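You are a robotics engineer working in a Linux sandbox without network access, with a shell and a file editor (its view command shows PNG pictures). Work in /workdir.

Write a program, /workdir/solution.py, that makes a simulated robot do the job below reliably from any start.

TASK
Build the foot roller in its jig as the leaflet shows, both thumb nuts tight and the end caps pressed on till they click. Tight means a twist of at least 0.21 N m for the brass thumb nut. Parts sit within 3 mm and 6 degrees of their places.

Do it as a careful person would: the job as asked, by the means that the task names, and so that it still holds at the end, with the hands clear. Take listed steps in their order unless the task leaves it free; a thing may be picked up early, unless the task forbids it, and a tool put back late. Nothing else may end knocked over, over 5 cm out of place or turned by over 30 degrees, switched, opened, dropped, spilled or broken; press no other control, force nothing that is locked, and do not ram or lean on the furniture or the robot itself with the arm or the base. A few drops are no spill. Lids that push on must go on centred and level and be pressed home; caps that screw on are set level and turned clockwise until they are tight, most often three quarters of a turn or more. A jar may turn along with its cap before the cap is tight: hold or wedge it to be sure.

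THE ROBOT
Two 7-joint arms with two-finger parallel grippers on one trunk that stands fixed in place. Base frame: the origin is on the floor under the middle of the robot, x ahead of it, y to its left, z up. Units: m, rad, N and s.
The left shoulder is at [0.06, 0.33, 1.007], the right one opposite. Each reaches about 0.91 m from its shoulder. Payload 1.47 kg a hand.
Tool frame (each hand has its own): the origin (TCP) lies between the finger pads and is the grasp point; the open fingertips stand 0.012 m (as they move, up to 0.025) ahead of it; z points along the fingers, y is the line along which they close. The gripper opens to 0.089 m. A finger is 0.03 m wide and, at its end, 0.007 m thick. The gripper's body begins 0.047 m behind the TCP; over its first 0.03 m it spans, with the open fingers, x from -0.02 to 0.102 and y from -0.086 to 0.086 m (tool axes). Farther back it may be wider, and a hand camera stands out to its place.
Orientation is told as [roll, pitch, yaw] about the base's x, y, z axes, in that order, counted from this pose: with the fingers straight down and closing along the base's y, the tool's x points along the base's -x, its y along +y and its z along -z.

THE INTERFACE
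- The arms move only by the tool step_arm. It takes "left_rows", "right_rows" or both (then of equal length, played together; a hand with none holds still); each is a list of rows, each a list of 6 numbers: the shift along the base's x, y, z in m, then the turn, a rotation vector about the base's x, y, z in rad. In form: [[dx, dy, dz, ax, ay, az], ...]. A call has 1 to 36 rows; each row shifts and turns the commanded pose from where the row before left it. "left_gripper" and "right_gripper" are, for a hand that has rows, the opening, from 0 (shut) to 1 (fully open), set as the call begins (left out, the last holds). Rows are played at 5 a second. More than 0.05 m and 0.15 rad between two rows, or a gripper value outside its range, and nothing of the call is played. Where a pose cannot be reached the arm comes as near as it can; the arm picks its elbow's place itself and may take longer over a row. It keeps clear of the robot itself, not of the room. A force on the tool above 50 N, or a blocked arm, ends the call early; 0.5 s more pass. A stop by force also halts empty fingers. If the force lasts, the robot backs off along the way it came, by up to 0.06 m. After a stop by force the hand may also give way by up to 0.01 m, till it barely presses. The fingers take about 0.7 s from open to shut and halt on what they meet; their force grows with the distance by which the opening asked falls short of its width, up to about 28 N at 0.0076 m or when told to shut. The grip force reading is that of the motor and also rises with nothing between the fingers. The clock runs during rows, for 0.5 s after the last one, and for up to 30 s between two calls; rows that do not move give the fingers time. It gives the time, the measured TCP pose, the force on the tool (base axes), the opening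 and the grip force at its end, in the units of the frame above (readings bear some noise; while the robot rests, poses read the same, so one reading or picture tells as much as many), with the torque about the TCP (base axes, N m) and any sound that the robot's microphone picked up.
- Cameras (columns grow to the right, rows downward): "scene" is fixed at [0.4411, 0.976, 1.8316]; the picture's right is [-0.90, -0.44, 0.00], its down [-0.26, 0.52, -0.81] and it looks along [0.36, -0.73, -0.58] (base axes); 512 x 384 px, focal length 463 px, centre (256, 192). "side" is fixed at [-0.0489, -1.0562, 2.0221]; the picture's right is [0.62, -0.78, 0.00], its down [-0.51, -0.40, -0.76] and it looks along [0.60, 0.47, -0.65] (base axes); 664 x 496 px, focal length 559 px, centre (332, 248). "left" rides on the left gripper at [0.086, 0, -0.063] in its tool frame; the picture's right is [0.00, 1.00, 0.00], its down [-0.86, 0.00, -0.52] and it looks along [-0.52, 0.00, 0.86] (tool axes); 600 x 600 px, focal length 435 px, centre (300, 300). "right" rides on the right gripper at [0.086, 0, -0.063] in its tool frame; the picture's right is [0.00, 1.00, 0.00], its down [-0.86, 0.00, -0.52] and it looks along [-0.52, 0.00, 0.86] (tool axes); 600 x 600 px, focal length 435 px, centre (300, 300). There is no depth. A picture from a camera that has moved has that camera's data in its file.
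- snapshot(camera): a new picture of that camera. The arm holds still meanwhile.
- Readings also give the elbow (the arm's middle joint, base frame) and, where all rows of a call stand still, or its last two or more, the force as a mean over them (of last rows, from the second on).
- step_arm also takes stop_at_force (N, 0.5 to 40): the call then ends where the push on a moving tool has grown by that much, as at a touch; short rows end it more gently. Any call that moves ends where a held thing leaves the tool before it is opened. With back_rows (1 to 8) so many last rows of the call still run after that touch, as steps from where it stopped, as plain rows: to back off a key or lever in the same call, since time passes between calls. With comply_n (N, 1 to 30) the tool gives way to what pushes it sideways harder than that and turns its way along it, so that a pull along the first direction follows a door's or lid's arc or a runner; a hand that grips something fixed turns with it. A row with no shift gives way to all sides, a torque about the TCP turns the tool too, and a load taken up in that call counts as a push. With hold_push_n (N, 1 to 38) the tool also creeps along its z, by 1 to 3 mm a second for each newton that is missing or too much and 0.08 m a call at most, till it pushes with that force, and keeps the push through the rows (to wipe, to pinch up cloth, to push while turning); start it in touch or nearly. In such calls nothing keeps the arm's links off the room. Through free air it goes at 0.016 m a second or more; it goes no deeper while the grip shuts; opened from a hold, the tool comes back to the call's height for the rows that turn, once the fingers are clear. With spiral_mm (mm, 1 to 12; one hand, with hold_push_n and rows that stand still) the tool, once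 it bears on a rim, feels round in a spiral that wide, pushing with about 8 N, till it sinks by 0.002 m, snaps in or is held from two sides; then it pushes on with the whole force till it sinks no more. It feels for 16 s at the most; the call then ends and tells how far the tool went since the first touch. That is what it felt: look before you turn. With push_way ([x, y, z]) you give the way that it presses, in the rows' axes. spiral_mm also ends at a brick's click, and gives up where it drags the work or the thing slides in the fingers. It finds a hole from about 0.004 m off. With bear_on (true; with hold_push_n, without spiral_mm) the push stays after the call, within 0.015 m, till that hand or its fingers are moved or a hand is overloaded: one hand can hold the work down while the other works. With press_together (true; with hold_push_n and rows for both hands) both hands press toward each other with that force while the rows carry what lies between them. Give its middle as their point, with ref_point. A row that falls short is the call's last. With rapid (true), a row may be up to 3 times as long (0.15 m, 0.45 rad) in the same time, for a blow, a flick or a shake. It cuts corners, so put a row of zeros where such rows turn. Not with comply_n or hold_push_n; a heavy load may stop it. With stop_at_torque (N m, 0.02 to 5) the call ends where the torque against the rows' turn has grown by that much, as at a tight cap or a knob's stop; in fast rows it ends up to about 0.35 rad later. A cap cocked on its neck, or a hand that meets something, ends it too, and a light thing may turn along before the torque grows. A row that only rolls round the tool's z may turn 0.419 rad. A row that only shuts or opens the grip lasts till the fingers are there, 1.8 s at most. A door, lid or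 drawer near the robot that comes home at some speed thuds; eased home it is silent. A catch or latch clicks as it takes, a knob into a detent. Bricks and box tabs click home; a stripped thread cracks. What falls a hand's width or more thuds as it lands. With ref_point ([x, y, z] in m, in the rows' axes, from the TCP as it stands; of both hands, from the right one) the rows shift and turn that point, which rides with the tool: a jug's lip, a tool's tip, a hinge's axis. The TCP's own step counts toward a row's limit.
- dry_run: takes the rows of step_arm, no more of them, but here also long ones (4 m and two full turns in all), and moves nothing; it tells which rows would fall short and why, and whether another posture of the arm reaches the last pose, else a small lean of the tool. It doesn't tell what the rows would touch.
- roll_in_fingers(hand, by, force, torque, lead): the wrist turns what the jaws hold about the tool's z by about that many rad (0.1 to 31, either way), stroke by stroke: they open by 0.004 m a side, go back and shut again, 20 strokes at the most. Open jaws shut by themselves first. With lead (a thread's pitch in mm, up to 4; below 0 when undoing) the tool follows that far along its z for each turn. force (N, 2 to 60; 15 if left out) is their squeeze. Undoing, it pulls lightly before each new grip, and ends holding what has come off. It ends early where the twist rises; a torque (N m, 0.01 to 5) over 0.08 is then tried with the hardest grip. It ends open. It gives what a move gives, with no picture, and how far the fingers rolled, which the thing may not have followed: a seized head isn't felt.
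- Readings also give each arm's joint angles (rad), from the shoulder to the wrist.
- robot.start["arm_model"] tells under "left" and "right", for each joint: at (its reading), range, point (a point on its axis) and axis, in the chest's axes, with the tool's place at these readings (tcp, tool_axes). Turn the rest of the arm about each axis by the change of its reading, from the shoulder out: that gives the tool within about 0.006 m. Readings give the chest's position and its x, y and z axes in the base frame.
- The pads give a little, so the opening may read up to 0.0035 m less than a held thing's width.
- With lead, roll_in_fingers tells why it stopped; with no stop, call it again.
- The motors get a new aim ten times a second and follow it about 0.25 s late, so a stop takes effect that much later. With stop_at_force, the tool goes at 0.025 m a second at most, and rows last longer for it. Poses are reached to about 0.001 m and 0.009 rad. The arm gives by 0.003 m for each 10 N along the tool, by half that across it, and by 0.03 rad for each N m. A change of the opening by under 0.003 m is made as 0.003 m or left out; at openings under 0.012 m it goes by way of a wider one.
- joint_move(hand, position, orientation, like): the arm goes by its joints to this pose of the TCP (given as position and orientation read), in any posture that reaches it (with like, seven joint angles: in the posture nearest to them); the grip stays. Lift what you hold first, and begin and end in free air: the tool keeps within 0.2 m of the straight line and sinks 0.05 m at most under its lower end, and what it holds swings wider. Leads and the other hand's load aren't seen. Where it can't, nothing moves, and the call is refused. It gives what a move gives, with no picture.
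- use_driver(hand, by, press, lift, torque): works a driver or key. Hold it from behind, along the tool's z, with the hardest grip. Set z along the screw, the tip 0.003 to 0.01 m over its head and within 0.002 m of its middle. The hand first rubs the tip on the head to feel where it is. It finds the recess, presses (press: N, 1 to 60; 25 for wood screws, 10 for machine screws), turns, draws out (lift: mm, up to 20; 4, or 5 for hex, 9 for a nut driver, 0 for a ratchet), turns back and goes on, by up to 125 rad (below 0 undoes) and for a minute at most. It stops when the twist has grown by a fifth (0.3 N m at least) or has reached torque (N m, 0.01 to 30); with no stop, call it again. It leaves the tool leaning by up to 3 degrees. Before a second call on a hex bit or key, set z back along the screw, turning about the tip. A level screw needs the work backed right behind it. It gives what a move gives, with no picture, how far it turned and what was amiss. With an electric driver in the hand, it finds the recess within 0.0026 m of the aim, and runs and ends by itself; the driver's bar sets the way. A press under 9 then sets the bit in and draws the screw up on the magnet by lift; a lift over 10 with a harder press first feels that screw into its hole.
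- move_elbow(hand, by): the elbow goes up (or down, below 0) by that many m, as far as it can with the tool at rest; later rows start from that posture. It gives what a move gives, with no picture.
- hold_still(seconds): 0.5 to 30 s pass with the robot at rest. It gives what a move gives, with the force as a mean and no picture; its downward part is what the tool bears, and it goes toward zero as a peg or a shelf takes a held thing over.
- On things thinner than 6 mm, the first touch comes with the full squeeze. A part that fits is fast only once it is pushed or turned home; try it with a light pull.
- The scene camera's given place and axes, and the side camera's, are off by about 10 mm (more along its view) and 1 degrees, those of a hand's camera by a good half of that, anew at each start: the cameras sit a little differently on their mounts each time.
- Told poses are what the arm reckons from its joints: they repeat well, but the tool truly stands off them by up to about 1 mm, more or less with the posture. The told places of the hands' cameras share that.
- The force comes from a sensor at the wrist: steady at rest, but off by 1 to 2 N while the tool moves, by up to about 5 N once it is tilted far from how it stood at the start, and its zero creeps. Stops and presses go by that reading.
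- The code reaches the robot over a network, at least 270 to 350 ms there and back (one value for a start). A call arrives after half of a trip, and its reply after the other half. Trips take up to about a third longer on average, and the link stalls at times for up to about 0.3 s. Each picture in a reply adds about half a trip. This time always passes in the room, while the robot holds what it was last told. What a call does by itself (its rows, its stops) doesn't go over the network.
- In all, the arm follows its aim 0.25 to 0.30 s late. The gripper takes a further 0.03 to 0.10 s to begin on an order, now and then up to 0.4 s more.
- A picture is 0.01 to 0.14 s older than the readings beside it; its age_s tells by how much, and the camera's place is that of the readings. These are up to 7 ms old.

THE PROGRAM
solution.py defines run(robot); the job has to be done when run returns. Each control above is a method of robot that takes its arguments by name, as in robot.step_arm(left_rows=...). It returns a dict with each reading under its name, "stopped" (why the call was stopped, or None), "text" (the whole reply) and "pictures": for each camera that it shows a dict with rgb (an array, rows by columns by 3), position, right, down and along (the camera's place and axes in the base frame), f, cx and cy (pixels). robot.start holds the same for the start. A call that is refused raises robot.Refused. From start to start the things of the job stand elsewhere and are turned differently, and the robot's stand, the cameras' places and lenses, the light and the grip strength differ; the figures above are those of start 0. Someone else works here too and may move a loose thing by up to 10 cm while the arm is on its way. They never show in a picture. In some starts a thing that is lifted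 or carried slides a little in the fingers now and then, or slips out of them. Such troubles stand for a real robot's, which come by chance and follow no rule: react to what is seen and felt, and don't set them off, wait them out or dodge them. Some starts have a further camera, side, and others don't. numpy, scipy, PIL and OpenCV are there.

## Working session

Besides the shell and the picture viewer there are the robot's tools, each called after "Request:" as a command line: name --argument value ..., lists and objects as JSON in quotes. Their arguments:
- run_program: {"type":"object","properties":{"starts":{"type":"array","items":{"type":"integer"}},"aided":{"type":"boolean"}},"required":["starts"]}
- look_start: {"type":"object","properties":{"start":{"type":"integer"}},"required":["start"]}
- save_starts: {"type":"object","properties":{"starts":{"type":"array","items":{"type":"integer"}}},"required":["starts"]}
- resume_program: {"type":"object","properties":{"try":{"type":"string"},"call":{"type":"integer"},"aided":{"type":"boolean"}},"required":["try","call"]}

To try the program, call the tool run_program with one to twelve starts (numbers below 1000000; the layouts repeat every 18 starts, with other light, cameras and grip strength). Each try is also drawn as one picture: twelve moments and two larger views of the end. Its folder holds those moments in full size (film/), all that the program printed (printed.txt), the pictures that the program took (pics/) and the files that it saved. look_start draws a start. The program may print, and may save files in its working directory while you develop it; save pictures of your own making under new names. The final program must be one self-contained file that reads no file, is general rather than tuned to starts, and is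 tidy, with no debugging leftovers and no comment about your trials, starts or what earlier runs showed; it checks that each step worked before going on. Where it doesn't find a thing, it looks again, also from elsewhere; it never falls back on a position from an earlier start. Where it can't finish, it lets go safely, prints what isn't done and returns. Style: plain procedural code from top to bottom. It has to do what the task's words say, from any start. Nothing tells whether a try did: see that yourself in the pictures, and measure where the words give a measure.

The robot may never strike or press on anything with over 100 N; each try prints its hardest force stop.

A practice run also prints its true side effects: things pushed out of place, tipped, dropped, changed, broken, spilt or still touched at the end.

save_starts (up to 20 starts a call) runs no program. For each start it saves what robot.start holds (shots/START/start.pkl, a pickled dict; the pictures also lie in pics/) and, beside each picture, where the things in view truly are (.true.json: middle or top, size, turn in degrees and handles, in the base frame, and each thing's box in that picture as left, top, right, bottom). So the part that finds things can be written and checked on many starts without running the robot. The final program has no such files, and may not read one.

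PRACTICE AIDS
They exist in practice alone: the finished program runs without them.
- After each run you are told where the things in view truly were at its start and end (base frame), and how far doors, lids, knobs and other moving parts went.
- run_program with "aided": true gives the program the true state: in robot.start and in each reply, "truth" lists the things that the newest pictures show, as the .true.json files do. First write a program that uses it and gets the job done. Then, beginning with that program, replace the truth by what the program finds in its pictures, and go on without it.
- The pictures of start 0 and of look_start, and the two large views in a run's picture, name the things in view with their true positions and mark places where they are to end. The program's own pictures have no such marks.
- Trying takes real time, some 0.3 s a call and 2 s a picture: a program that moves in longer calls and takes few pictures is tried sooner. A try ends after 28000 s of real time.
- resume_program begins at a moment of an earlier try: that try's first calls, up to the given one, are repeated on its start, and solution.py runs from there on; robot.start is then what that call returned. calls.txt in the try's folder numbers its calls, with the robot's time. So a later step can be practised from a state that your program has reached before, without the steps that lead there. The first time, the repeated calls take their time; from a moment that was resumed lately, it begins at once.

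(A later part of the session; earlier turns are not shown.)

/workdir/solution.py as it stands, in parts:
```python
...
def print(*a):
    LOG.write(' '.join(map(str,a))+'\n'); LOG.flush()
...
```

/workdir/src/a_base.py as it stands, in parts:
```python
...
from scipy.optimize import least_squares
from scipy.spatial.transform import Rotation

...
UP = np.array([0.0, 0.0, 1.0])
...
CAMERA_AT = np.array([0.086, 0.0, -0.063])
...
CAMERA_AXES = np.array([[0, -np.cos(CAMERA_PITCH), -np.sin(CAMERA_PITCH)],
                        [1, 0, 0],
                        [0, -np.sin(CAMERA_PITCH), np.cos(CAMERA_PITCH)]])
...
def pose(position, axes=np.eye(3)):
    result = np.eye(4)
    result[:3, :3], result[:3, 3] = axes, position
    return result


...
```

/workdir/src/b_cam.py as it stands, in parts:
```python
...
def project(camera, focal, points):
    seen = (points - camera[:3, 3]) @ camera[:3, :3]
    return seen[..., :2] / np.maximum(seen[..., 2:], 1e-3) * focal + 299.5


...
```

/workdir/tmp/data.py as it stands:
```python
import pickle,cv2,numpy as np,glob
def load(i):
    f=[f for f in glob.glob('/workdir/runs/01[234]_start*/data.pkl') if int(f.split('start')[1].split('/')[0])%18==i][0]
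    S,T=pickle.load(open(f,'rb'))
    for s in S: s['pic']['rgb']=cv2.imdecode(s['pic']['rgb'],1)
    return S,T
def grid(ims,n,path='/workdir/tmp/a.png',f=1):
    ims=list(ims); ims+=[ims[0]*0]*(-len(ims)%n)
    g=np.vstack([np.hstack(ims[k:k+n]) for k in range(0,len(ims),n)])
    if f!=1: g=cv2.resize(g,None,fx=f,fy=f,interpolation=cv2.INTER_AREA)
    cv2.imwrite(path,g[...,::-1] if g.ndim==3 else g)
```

View /workdir/tmp/a.png

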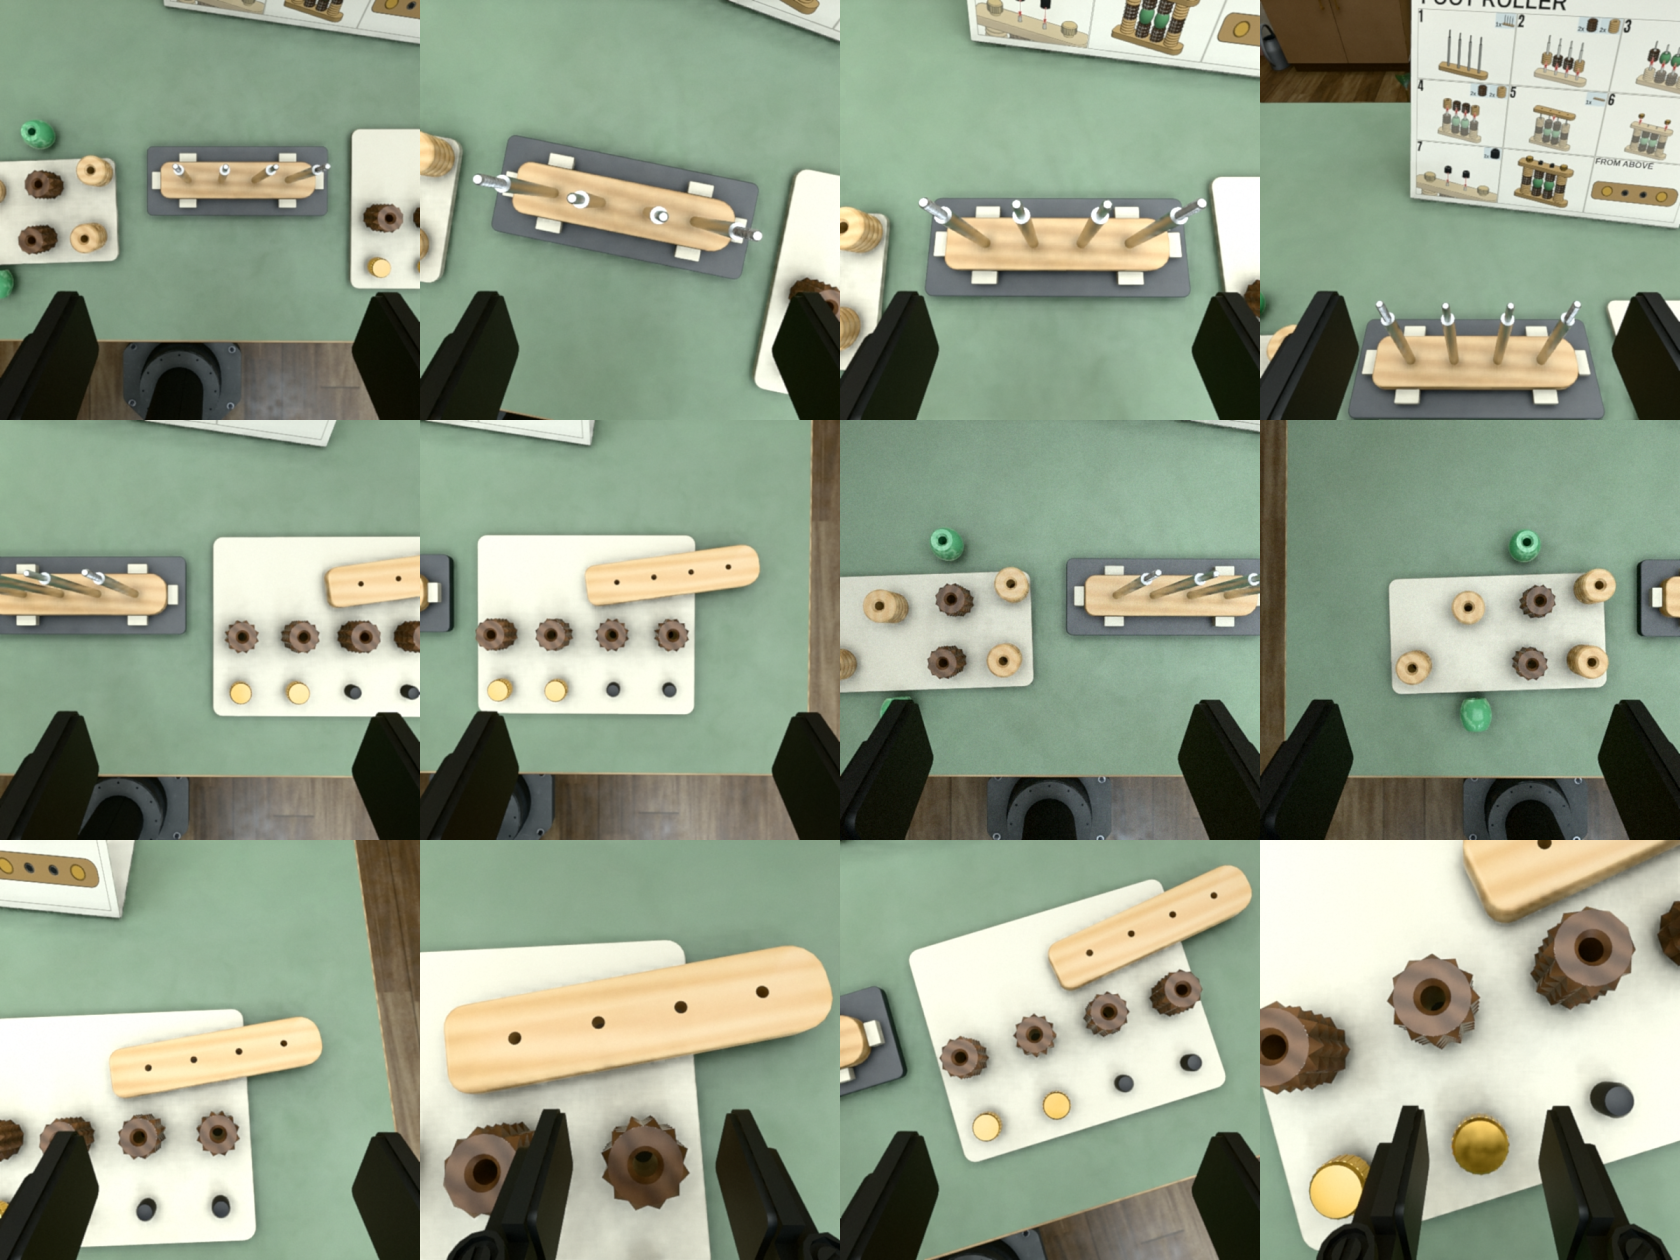

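```bash
cd /workdir && cat > src/c_col.py <<'EOF'


# Shades of each material, dark to bright, as multiples of the table's colour.
PALETTE = {
    "table": [(0.45, 0.47, 0.45), (1.0, 1.0, 1.0), (1.16, 1.16, 1.17)],
    "white": [(0.85, 0.72, 0.77), (1.17, 0.99, 1.06), (1.95, 1.6, 1.78)],
    "black": [(0.03, 0.03, 0.03), (0.17, 0.14, 0.18), (0.43, 0.38, 0.45), (0.72, 0.62, 0.72)],
    "ribbed": [(0.8, 0.53, 0.34), (1.26, 0.88, 0.73), (1.51, 1.1, 0.96), (1.96, 1.44, 1.31)],
    "studded": [(0.22, 0.12, 0.03), (0.4, 0.21, 0.08), (0.54, 0.32, 0.22), (0.73, 0.48, 0.45), (1.08, 0.76, 0.74)],
    "jade": [(0.08, 0.26, 0.13), (0.4, 0.68, 0.51), (0.71, 1.03, 0.86), (1.1, 1.38, 1.26)],
    "brass": [(0.61, 0.4, 0.06), (0.77, 0.51, 0.12), (1.07, 0.73, 0.31), (1.47, 1.04, 0.66), (2.1, 1.43, 0.85)],
}
MATERIALS = list(PALETTE)


def material_lookup(table):
    """For each colour, in steps of four grey levels, the material that it is nearest to."""
    def tone(rgb):
        logs = np.log(rgb + 15)
        return np.c_[logs[:, 0] - logs[:, 1], logs[:, 2] - logs[:, 1], 0.25 * logs[:, 1]]

    shades = [np.vstack([np.linspace(a, b, 20) for a, b in zip(line, line[1:])]) for line in PALETTE.values()]
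    labels = np.repeat(np.arange(len(shades), dtype=np.uint8), [len(s) for s in shades])
    tree = cKDTree(tone(np.minimum(np.vstack(shades) * table, 255)))
    colours = np.indices((64, 64, 64)).reshape(3, -1).T * 4 + 1.5
    return labels[tree.query(tone(colours))[1]].reshape(64, 64, 64)
EOF
sed -i 's/^from scipy.spatial.transform import Rotation/from scipy.spatial import cKDTree\nfrom scipy.spatial.transform import Rotation/' src/a_base.py
cat > tmp/t_lut.py <<'EOF'
import sys,time; sys.path.insert(0,'tmp')
from data import *
exec(''.join(open('src/'+f).read() for f in('a_base.py','b_cam.py','c_col.py')))
cal=pickle.load(open('tmp/cal.pkl','rb'))
COL=np.array([(90,130,90),(255,255,255),(0,0,0),(240,190,120),(130,50,20),(0,255,0),(255,0,255)],np.uint8)
ims=[]
for i,ks in ((7,(4,5,9,11)),(10,(6,7,9,12)),(14,(5,7,11,13))):
    S,T=load(i)
    L={h:material_lookup(cal[i,h][1]) for h in('left','right')}
    a=[];b=[]
    for k in ks:
        s=S[k]; im=cv2.GaussianBlur(s['pic']['rgb'],(0,0),1)//4
        a.append(s['pic']['rgb']); b.append(COL[L[s['hand']][im[...,0],im[...,1],im[...,2]]])
    ims+=[x for p in zip(a,b) for x in p]
grid(ims,6,f=.55)
EOF
time python tmp/t_lut.py
```

```text
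real	0m2.088s
user	0m2.068s
sys	0m0.166s
```

View /workdir/tmp/a.png

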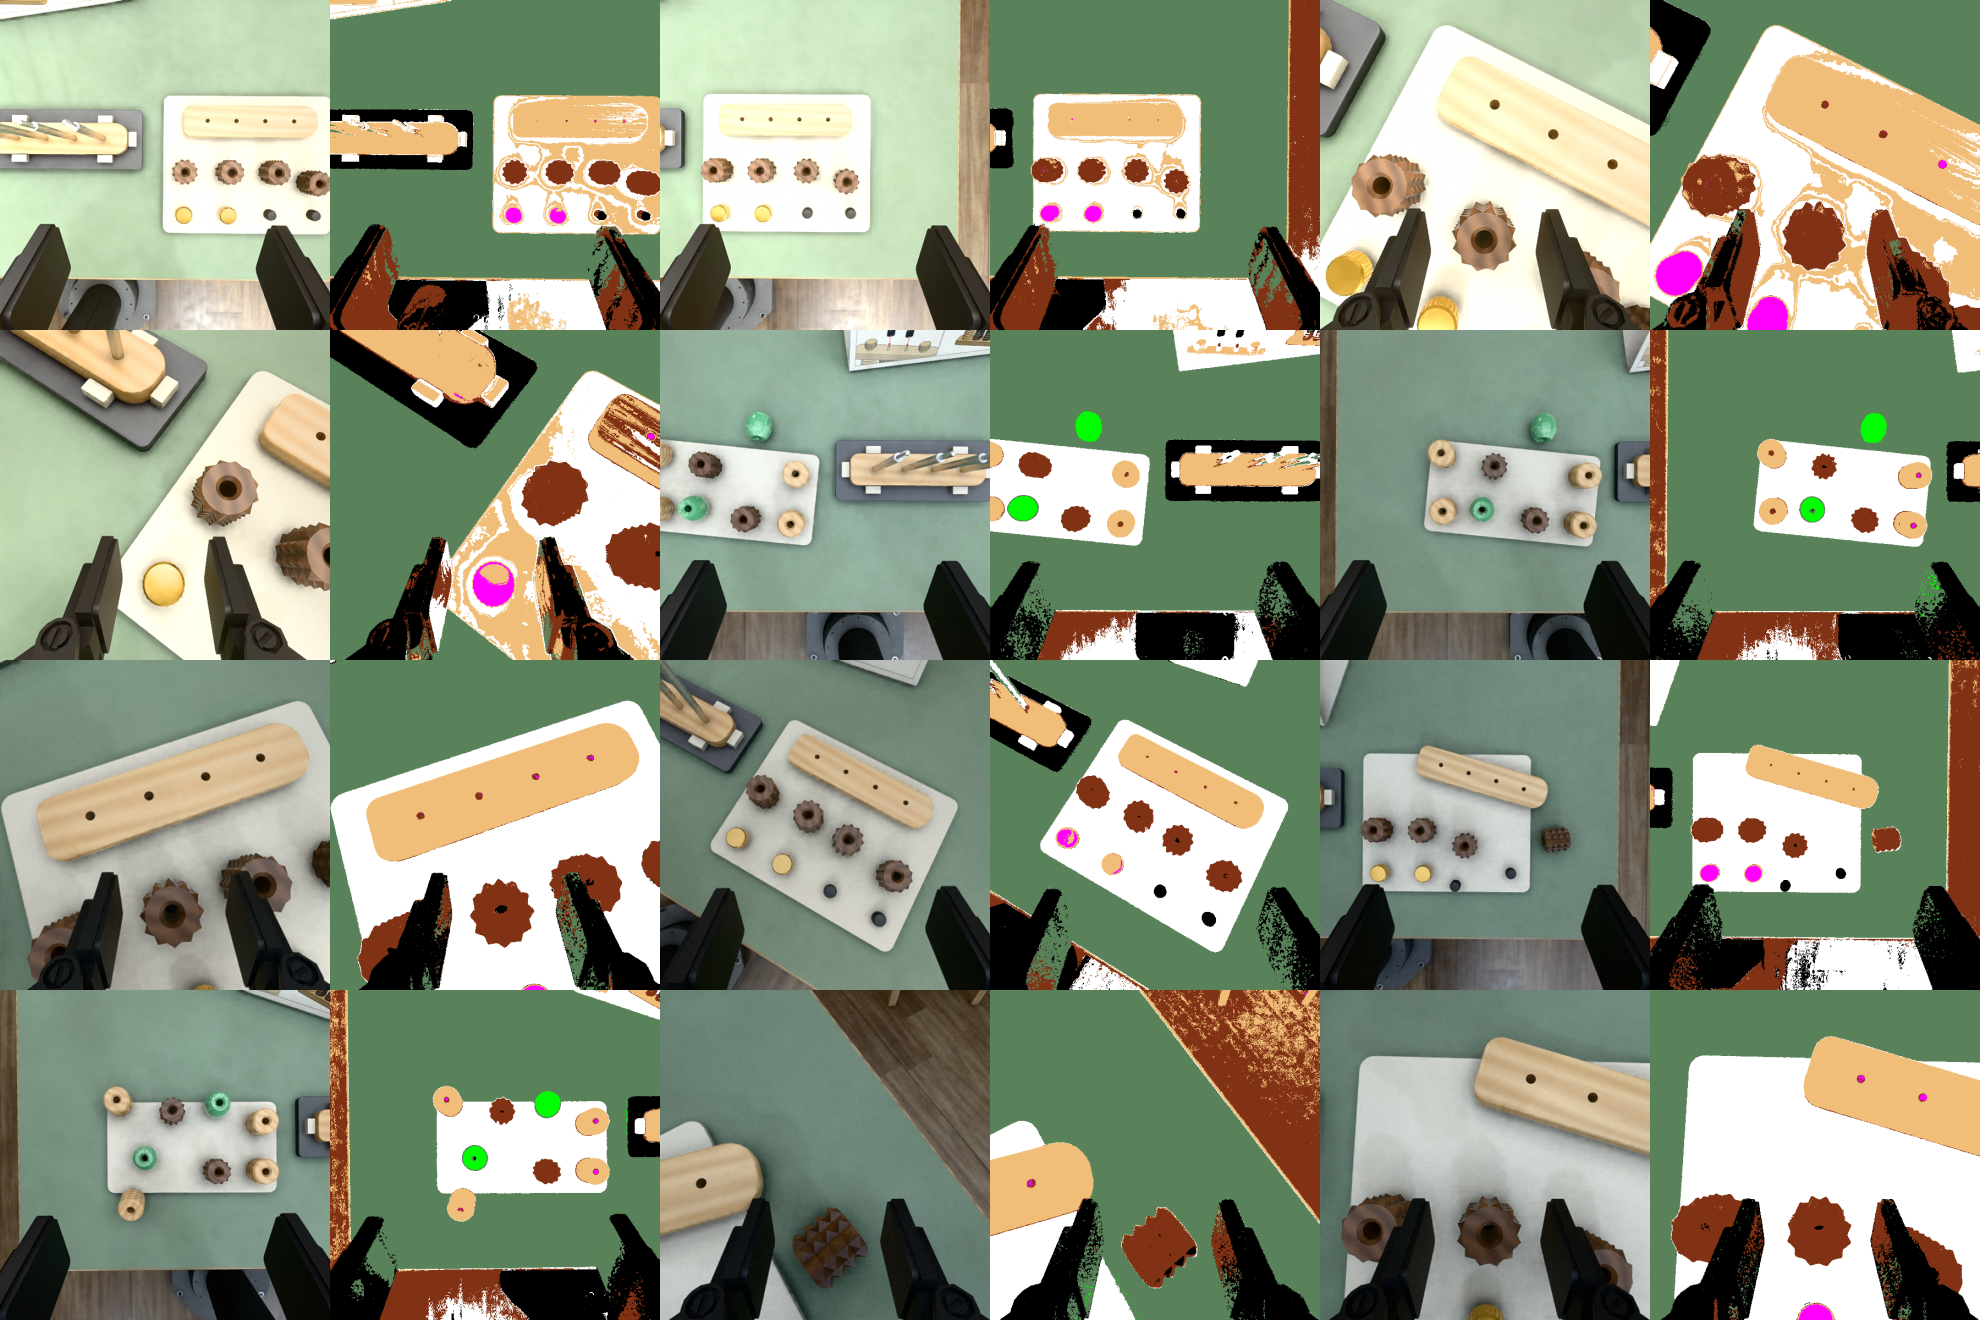

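```bash
cd /workdir && cat > tmp/t2.py <<'EOF'
import sys,time; sys.path.insert(0,'tmp')
from data import *
exec(''.join(open('src/'+f).read() for f in('a_base.py','b_cam.py','c_col.py')))
np.set_printoptions(precision=2,suppress=True,linewidth=200)
cal=pickle.load(open('tmp/cal.pkl','rb'))
def camera(p,M): return pose(p['position'],np.c_[p['right'],p['down'],p['along']])@np.linalg.inv(pose(CAMERA_AT,CAMERA_AXES))@M
rows=[]
for i in range(18):
    S,T=load(i)
    s=S[5]; p=s['pic']; M,tb=cal[i,'right']; C=camera(p,M); im=cv2.GaussianBlur(p['rgb'].astype('f'),(0,0),1.5)
    g=lambda P:np.median([im[int(u[1]),int(u[0])] for u in project(C,435,np.array(P)) if 0<u.min() and u.max()<599],0)
    bar=[t for t in T if t['name']=='side bar'][0]; c=np.array(bar['centre']); a=np.radians(bar['yaw']); d=np.array([np.cos(a),np.sin(a),0]); n=np.array([-d[1],d[0],0])
    b=g([c+UP*.008+d*x+n*y for x in np.linspace(-.09,.09,20) for y in(-.015,-.01,.01,.015)])
    nuts=[np.array(t['centre']) for t in T if 'nut' in t['name']]; q=max(nuts,key=lambda c:c[1])
    w=g([q+[x,y,-.009] for x in(.03,.035) for y in(-.035,-.105,-.17)])
    t=g([q+[.25,y,-.018] for y in np.linspace(-.1,0,5)])
    rows.append((tb[1],i,tb,t,w,b))
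for r in sorted(rows,key=lambda r:r[0]): print(r[1],r[2],r[3].round(),'white',r[4].round(),r[4]/r[3],'bar',r[5].round(),r[5]/r[3])
print(sorted(int(cal[k][1][1]) for k in cal))
EOF
python tmp/t2.py
```

```text
14 [ 99. 123. 111.] [105. 130. 118.] white [186. 191. 188.] [1.76 1.46 1.6 ] bar [208. 186. 151.] [1.97 1.43 1.28]
10 [116. 139. 122.] [116. 139. 121.] white [195. 196. 188.] [1.68 1.41 1.55] bar [213. 187. 148.] [1.83 1.35 1.22]
4 [118. 146. 130.] [124. 152. 136.] white [212. 219. 211.] [1.71 1.44 1.56] bar [219. 199. 160.] [1.76 1.3  1.18]
1 [133. 147. 120.] [134. 148. 119.] white [230. 215. 193.] [1.71 1.45 1.63] bar [246. 202. 147.] [1.83 1.36 1.24]
12 [128. 150. 127.] [132. 155. 130.] white [214. 214. 198.] [1.62 1.38 1.52] bar [220. 193. 152.] [1.66 1.25 1.16]
17 [137. 152. 119.] [128. 142. 111.] white [219. 205. 176.] [1.71 1.45 1.59] bar [238. 194. 138.] [1.86 1.37 1.25]
11 [136. 156. 122.] [134. 154. 120.] white [227. 221. 189.] [1.69 1.44 1.57] bar [235. 199. 142.] [1.75 1.29 1.18]
0 [141. 158. 133.] [142. 159. 134.] white [233. 221. 203.] [1.63 1.38 1.52] bar [248. 206. 158.] [1.74 1.29 1.18]
5 [137. 166. 142.] [133. 161. 139.] white [221. 228. 212.] [1.66 1.41 1.53] bar [239. 216. 170.] [1.8  1.34 1.22]
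6 [143. 166. 142.] [155. 179. 152.] white [252. 250. 232.] [1.63 1.4  1.53] bar [254. 223. 180.] [1.64 1.25 1.18]
3 [140. 167. 141.] [147. 175. 148.] white [248. 250. 231.] [1.68 1.42 1.57] bar [252. 224. 175.] [1.71 1.28 1.19]
16 [149. 174. 148.] [145. 169. 144.] white [211. 209. 194.] [1.46 1.24 1.35] bar [239. 207. 161.] [1.65 1.22 1.12]
2 [150. 175. 148.] [161. 186. 158.] white [254. 254. 235.] [1.58 1.37 1.49] bar [254. 230. 180.] [1.58 1.24 1.14]
15 [152. 179. 156.] [147. 176. 151.] white [243. 245. 230.] [1.65 1.39 1.52] bar [249. 219. 174.] [1.69 1.25 1.15]
8 [147. 180. 158.] [142. 174. 152.] white [241. 250. 238.] [1.7  1.44 1.56] bar [247. 225. 181.] [1.74 1.3  1.19]
9 [146. 185. 180.] [150. 188. 184.] white [241. 254. 254.] [1.6  1.35 1.38] bar [253. 239. 212.] [1.69 1.27 1.15]
13 [167. 192. 164.] [168. 193. 165.] white [251. 249. 233.] [1.5  1.29 1.41] bar [254. 225. 184.] [1.52 1.16 1.12]
7 [201. 227. 189.] [212. 239. 200.] white [255. 255. 255.] [1.2  1.06 1.27] bar [255. 254. 214.] [1.2  1.06 1.07]
[123, 127, 139, 144, 146, 146, 147, 150, 152, 155, 155, 156, 157, 157, 157, 158, 159, 162, 166, 166, 167, 168, 169, 170, 171, 174, 175, 176, 177, 179, 180, 180, 183, 185, 192, 227]
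```

```bash
cd /workdir && cat > tmp/t2.py <<'EOF'
import sys,time; sys.path.insert(0,'tmp')
from data import *
import matplotlib; matplotlib.use('Agg')
EOF
python tmp/t2.py; cat > tmp/t2.py <<'EOF'
import sys,time; sys.path.insert(0,'tmp')
from data import *
S,T=load(7)
for k in (4,9):
  im=cv2.GaussianBlur(S[k]['pic']['rgb'],(0,0),1)
  x=(470 if k==4 else 330)
  for y in range(160,430,9): print(y,im[y,x],end=' | ')
  print()
im=S[11]['pic']['rgb']; print([tuple(map(int,im[y,x])) for y,x in((200,560),(150,570),(400,420),(450,250),(250,400),(50,30),(500,120),(60,120),(100,400))])
for i in (7,13,9,14,0):
    S,T=load(i); im=S[5]['pic']['rgb']; print(i,np.median(im[520:560,20:40].reshape(-1,3),0),np.percentile(im.reshape(-1,3),0.1,axis=0))
EOF
python tmp/t2.py
```

```text
160 [195 218 183] | 169 [175 195 162] | 178 [255 255 237] | 187 [255 254 229] | 196 [255 241 197] | 205 [254 235 190] | 214 [255 244 205] | 223 [255 236 191] | 232 [254 239 196] | 241 [255 240 194] | 250 [222 199 161] | 259 [248 236 210] | 268 [255 255 233] | 277 [255 255 234] | 286 [255 255 231] | 295 [251 243 217] | 304 [205 194 171] | 313 [140 129 108] | 322 [201 194 174] | 331 [244 236 212] | 340 [255 255 237] | 349 [255 255 245] | 358 [254 254 248] | 367 [255 255 249] | 376 [255 255 249] | 385 [255 255 246] | 394 [255 255 246] | 403 [255 255 250] | 412 [255 255 252] | 421 [254 254 252] | 
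160 [254 249 202] | 169 [255 253 210] | 178 [255 248 200] | 187 [254 244 194] | 196 [254 248 199] | 205 [255 253 210] | 214 [255 255 222] | 223 [255 254 220] | 232 [254 254 211] | 241 [254 246 198] | 250 [255 249 199] | 259 [255 255 210] | 268 [254 233 172] | 277 [174 163 140] | 286 [224 213 188] | 295 [255 250 223] | 304 [255 255 238] | 313 [254 254 245] | 322 [254 255 245] | 331 [255 255 245] | 340 [255 255 245] | 349 [255 255 246] | 358 [255 255 244] | 367 [255 255 236] | 376 [219 207 181] | 385 [149 119  88] | 394 [125  84  43] | 403 [168 133 105] | 412 [182 141 110] | 421 [185 143 111] | 
[(246, 215, 175), (242, 206, 162), (255, 249, 223), (255, 251, 227), (177, 147, 125), (112, 109, 109), (171, 192, 159), (125, 96, 48), (167, 188, 155)]
7 [60. 53. 46.] [20. 15.  6.]
13 [29. 25. 19.] [13. 10.  1.]
9 [53. 57. 63.] [3. 5. 5.]
14 [20. 21. 22.] [0. 1. 0.]
0 [67. 60. 50.] [12.  8.  0.]Traceback (most recent call last):
  File "/workdir/tmp/t2.py", line 3, in <module>
    import matplotlib; matplotlib.use('Agg')
    ^^^^^^^^^^^^^^^^^
ModuleNotFoundError: No module named 'matplotlib'
```

```bash
cd /workdir && python - <<'EOF'
s=open('src/c_col.py').read()
s=s[:s.index('    shades = [')]+'''    lines = [np.vstack([np.linspace(a, b, 30) for a, b in zip(line, line[1:])]) for line in PALETTE.values()]
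    labels = np.repeat(np.arange(len(lines), dtype=np.uint8), [len(line) for line in lines])
    shades = tone(np.minimum(np.vstack(lines) * table, 255))
    white = labels == MATERIALS.index("white")
    distinct = white | (cKDTree(shades[white]).query(shades)[0] > 0.035)
    colours = np.indices((64, 64, 64)).reshape(3, -1).T * 4 + 1.5
    return labels[distinct][cKDTree(shades[distinct]).query(tone(colours))[1]].reshape(64, 64, 64)
'''
open('src/c_col.py','w').write(s)
EOF
cat > tmp/t2.py <<'EOF'
import sys,time; sys.path.insert(0,'tmp')
from data import *
exec(''.join(open('src/'+f).read() for f in('a_base.py','b_cam.py','c_col.py')))
cal=pickle.load(open('tmp/cal.pkl','rb'))
def camera(p,M): return pose(p['position'],np.c_[p['right'],p['down'],p['along']])@np.linalg.inv(pose(CAMERA_AT,CAMERA_AXES))@M
ims=[]
for i in (3,8,10,14,16,17,5,11):
    S,T=load(i)
    for s in S:
        if s['tag'][0] in('low','oblique') and 'roller' in s['tag'][1]:
            t=min([t for t in s['truth'] if t['name']==s['tag'][1]],key=lambda t:np.linalg.norm(np.subtract(t['centre'],s['tag'][2])))
            if t['tilt']<5: continue
            C=camera(s['pic'],cal[i,s['hand']][0]); u=project(C,435,np.array(t['centre'])); r=.038*435/np.linalg.norm(C[:3,3]-t['centre'])
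            ims.append(cv2.warpAffine(s['pic']['rgb'],np.array([[r/110,0,u[0]-r],[0,r/110,u[1]-r]]),(220,220),flags=cv2.WARP_INVERSE_MAP|cv2.INTER_CUBIC))
            if s['tag'][0]=='low': print(i,t)
grid(ims,9)
EOF
python tmp/t2.py
```

```text
3 {'name': 'jade roller', 'centre': [0.531, 0.194, 0.759], 'size': [0.04, 0.038, 0.038], 'yaw': -108.0, 'tilt': 83, 'foot_top_z': [0.732, 0.786]}
8 {'name': 'studded roller', 'centre': [0.672, -0.585, 0.759], 'size': [0.04, 0.038, 0.038], 'yaw': -7.0, 'tilt': 90, 'foot_top_z': [0.74, 0.778]}
8 {'name': 'studded roller', 'centre': [0.806, 0.206, 0.759], 'size': [0.04, 0.038, 0.038], 'yaw': 79.0, 'tilt': 90, 'foot_top_z': [0.734, 0.784]}
10 {'name': 'jade roller', 'centre': [0.748, 0.254, 0.759], 'size': [0.04, 0.038, 0.038], 'yaw': -74.0, 'tilt': 97, 'foot_top_z': [0.732, 0.786]}
14 {'name': 'studded roller', 'centre': [0.515, -0.584, 0.759], 'size': [0.04, 0.038, 0.038], 'yaw': -173.0, 'tilt': 90, 'foot_top_z': [0.734, 0.784]}
14 {'name': 'ribbed roller', 'centre': [0.459, 0.303, 0.764], 'size': [0.04, 0.038, 0.038], 'yaw': -171.0, 'tilt': 20, 'foot_top_z': [0.738, 0.789]}
16 {'name': 'studded roller', 'centre': [0.706, 0.173, 0.759], 'size': [0.04, 0.038, 0.038], 'yaw': 85.0, 'tilt': 90, 'foot_top_z': [0.732, 0.786]}
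17 {'name': 'studded roller', 'centre': [0.614, -0.535, 0.759], 'size': [0.04, 0.038, 0.038], 'yaw': -2.0, 'tilt': 90, 'foot_top_z': [0.732, 0.786]}
5 {'name': 'studded roller', 'centre': [0.786, 0.285, 0.763], 'size': [0.04, 0.038, 0.038], 'yaw': 98.0, 'tilt': 18, 'foot_top_z': [0.738, 0.788]}
11 {'name': 'ribbed roller', 'centre': [0.734, 0.219, 0.763], 'size': [0.04, 0.038, 0.038], 'yaw': 100.0, 'tilt': 17, 'foot_top_z': [0.738, 0.788]}
```

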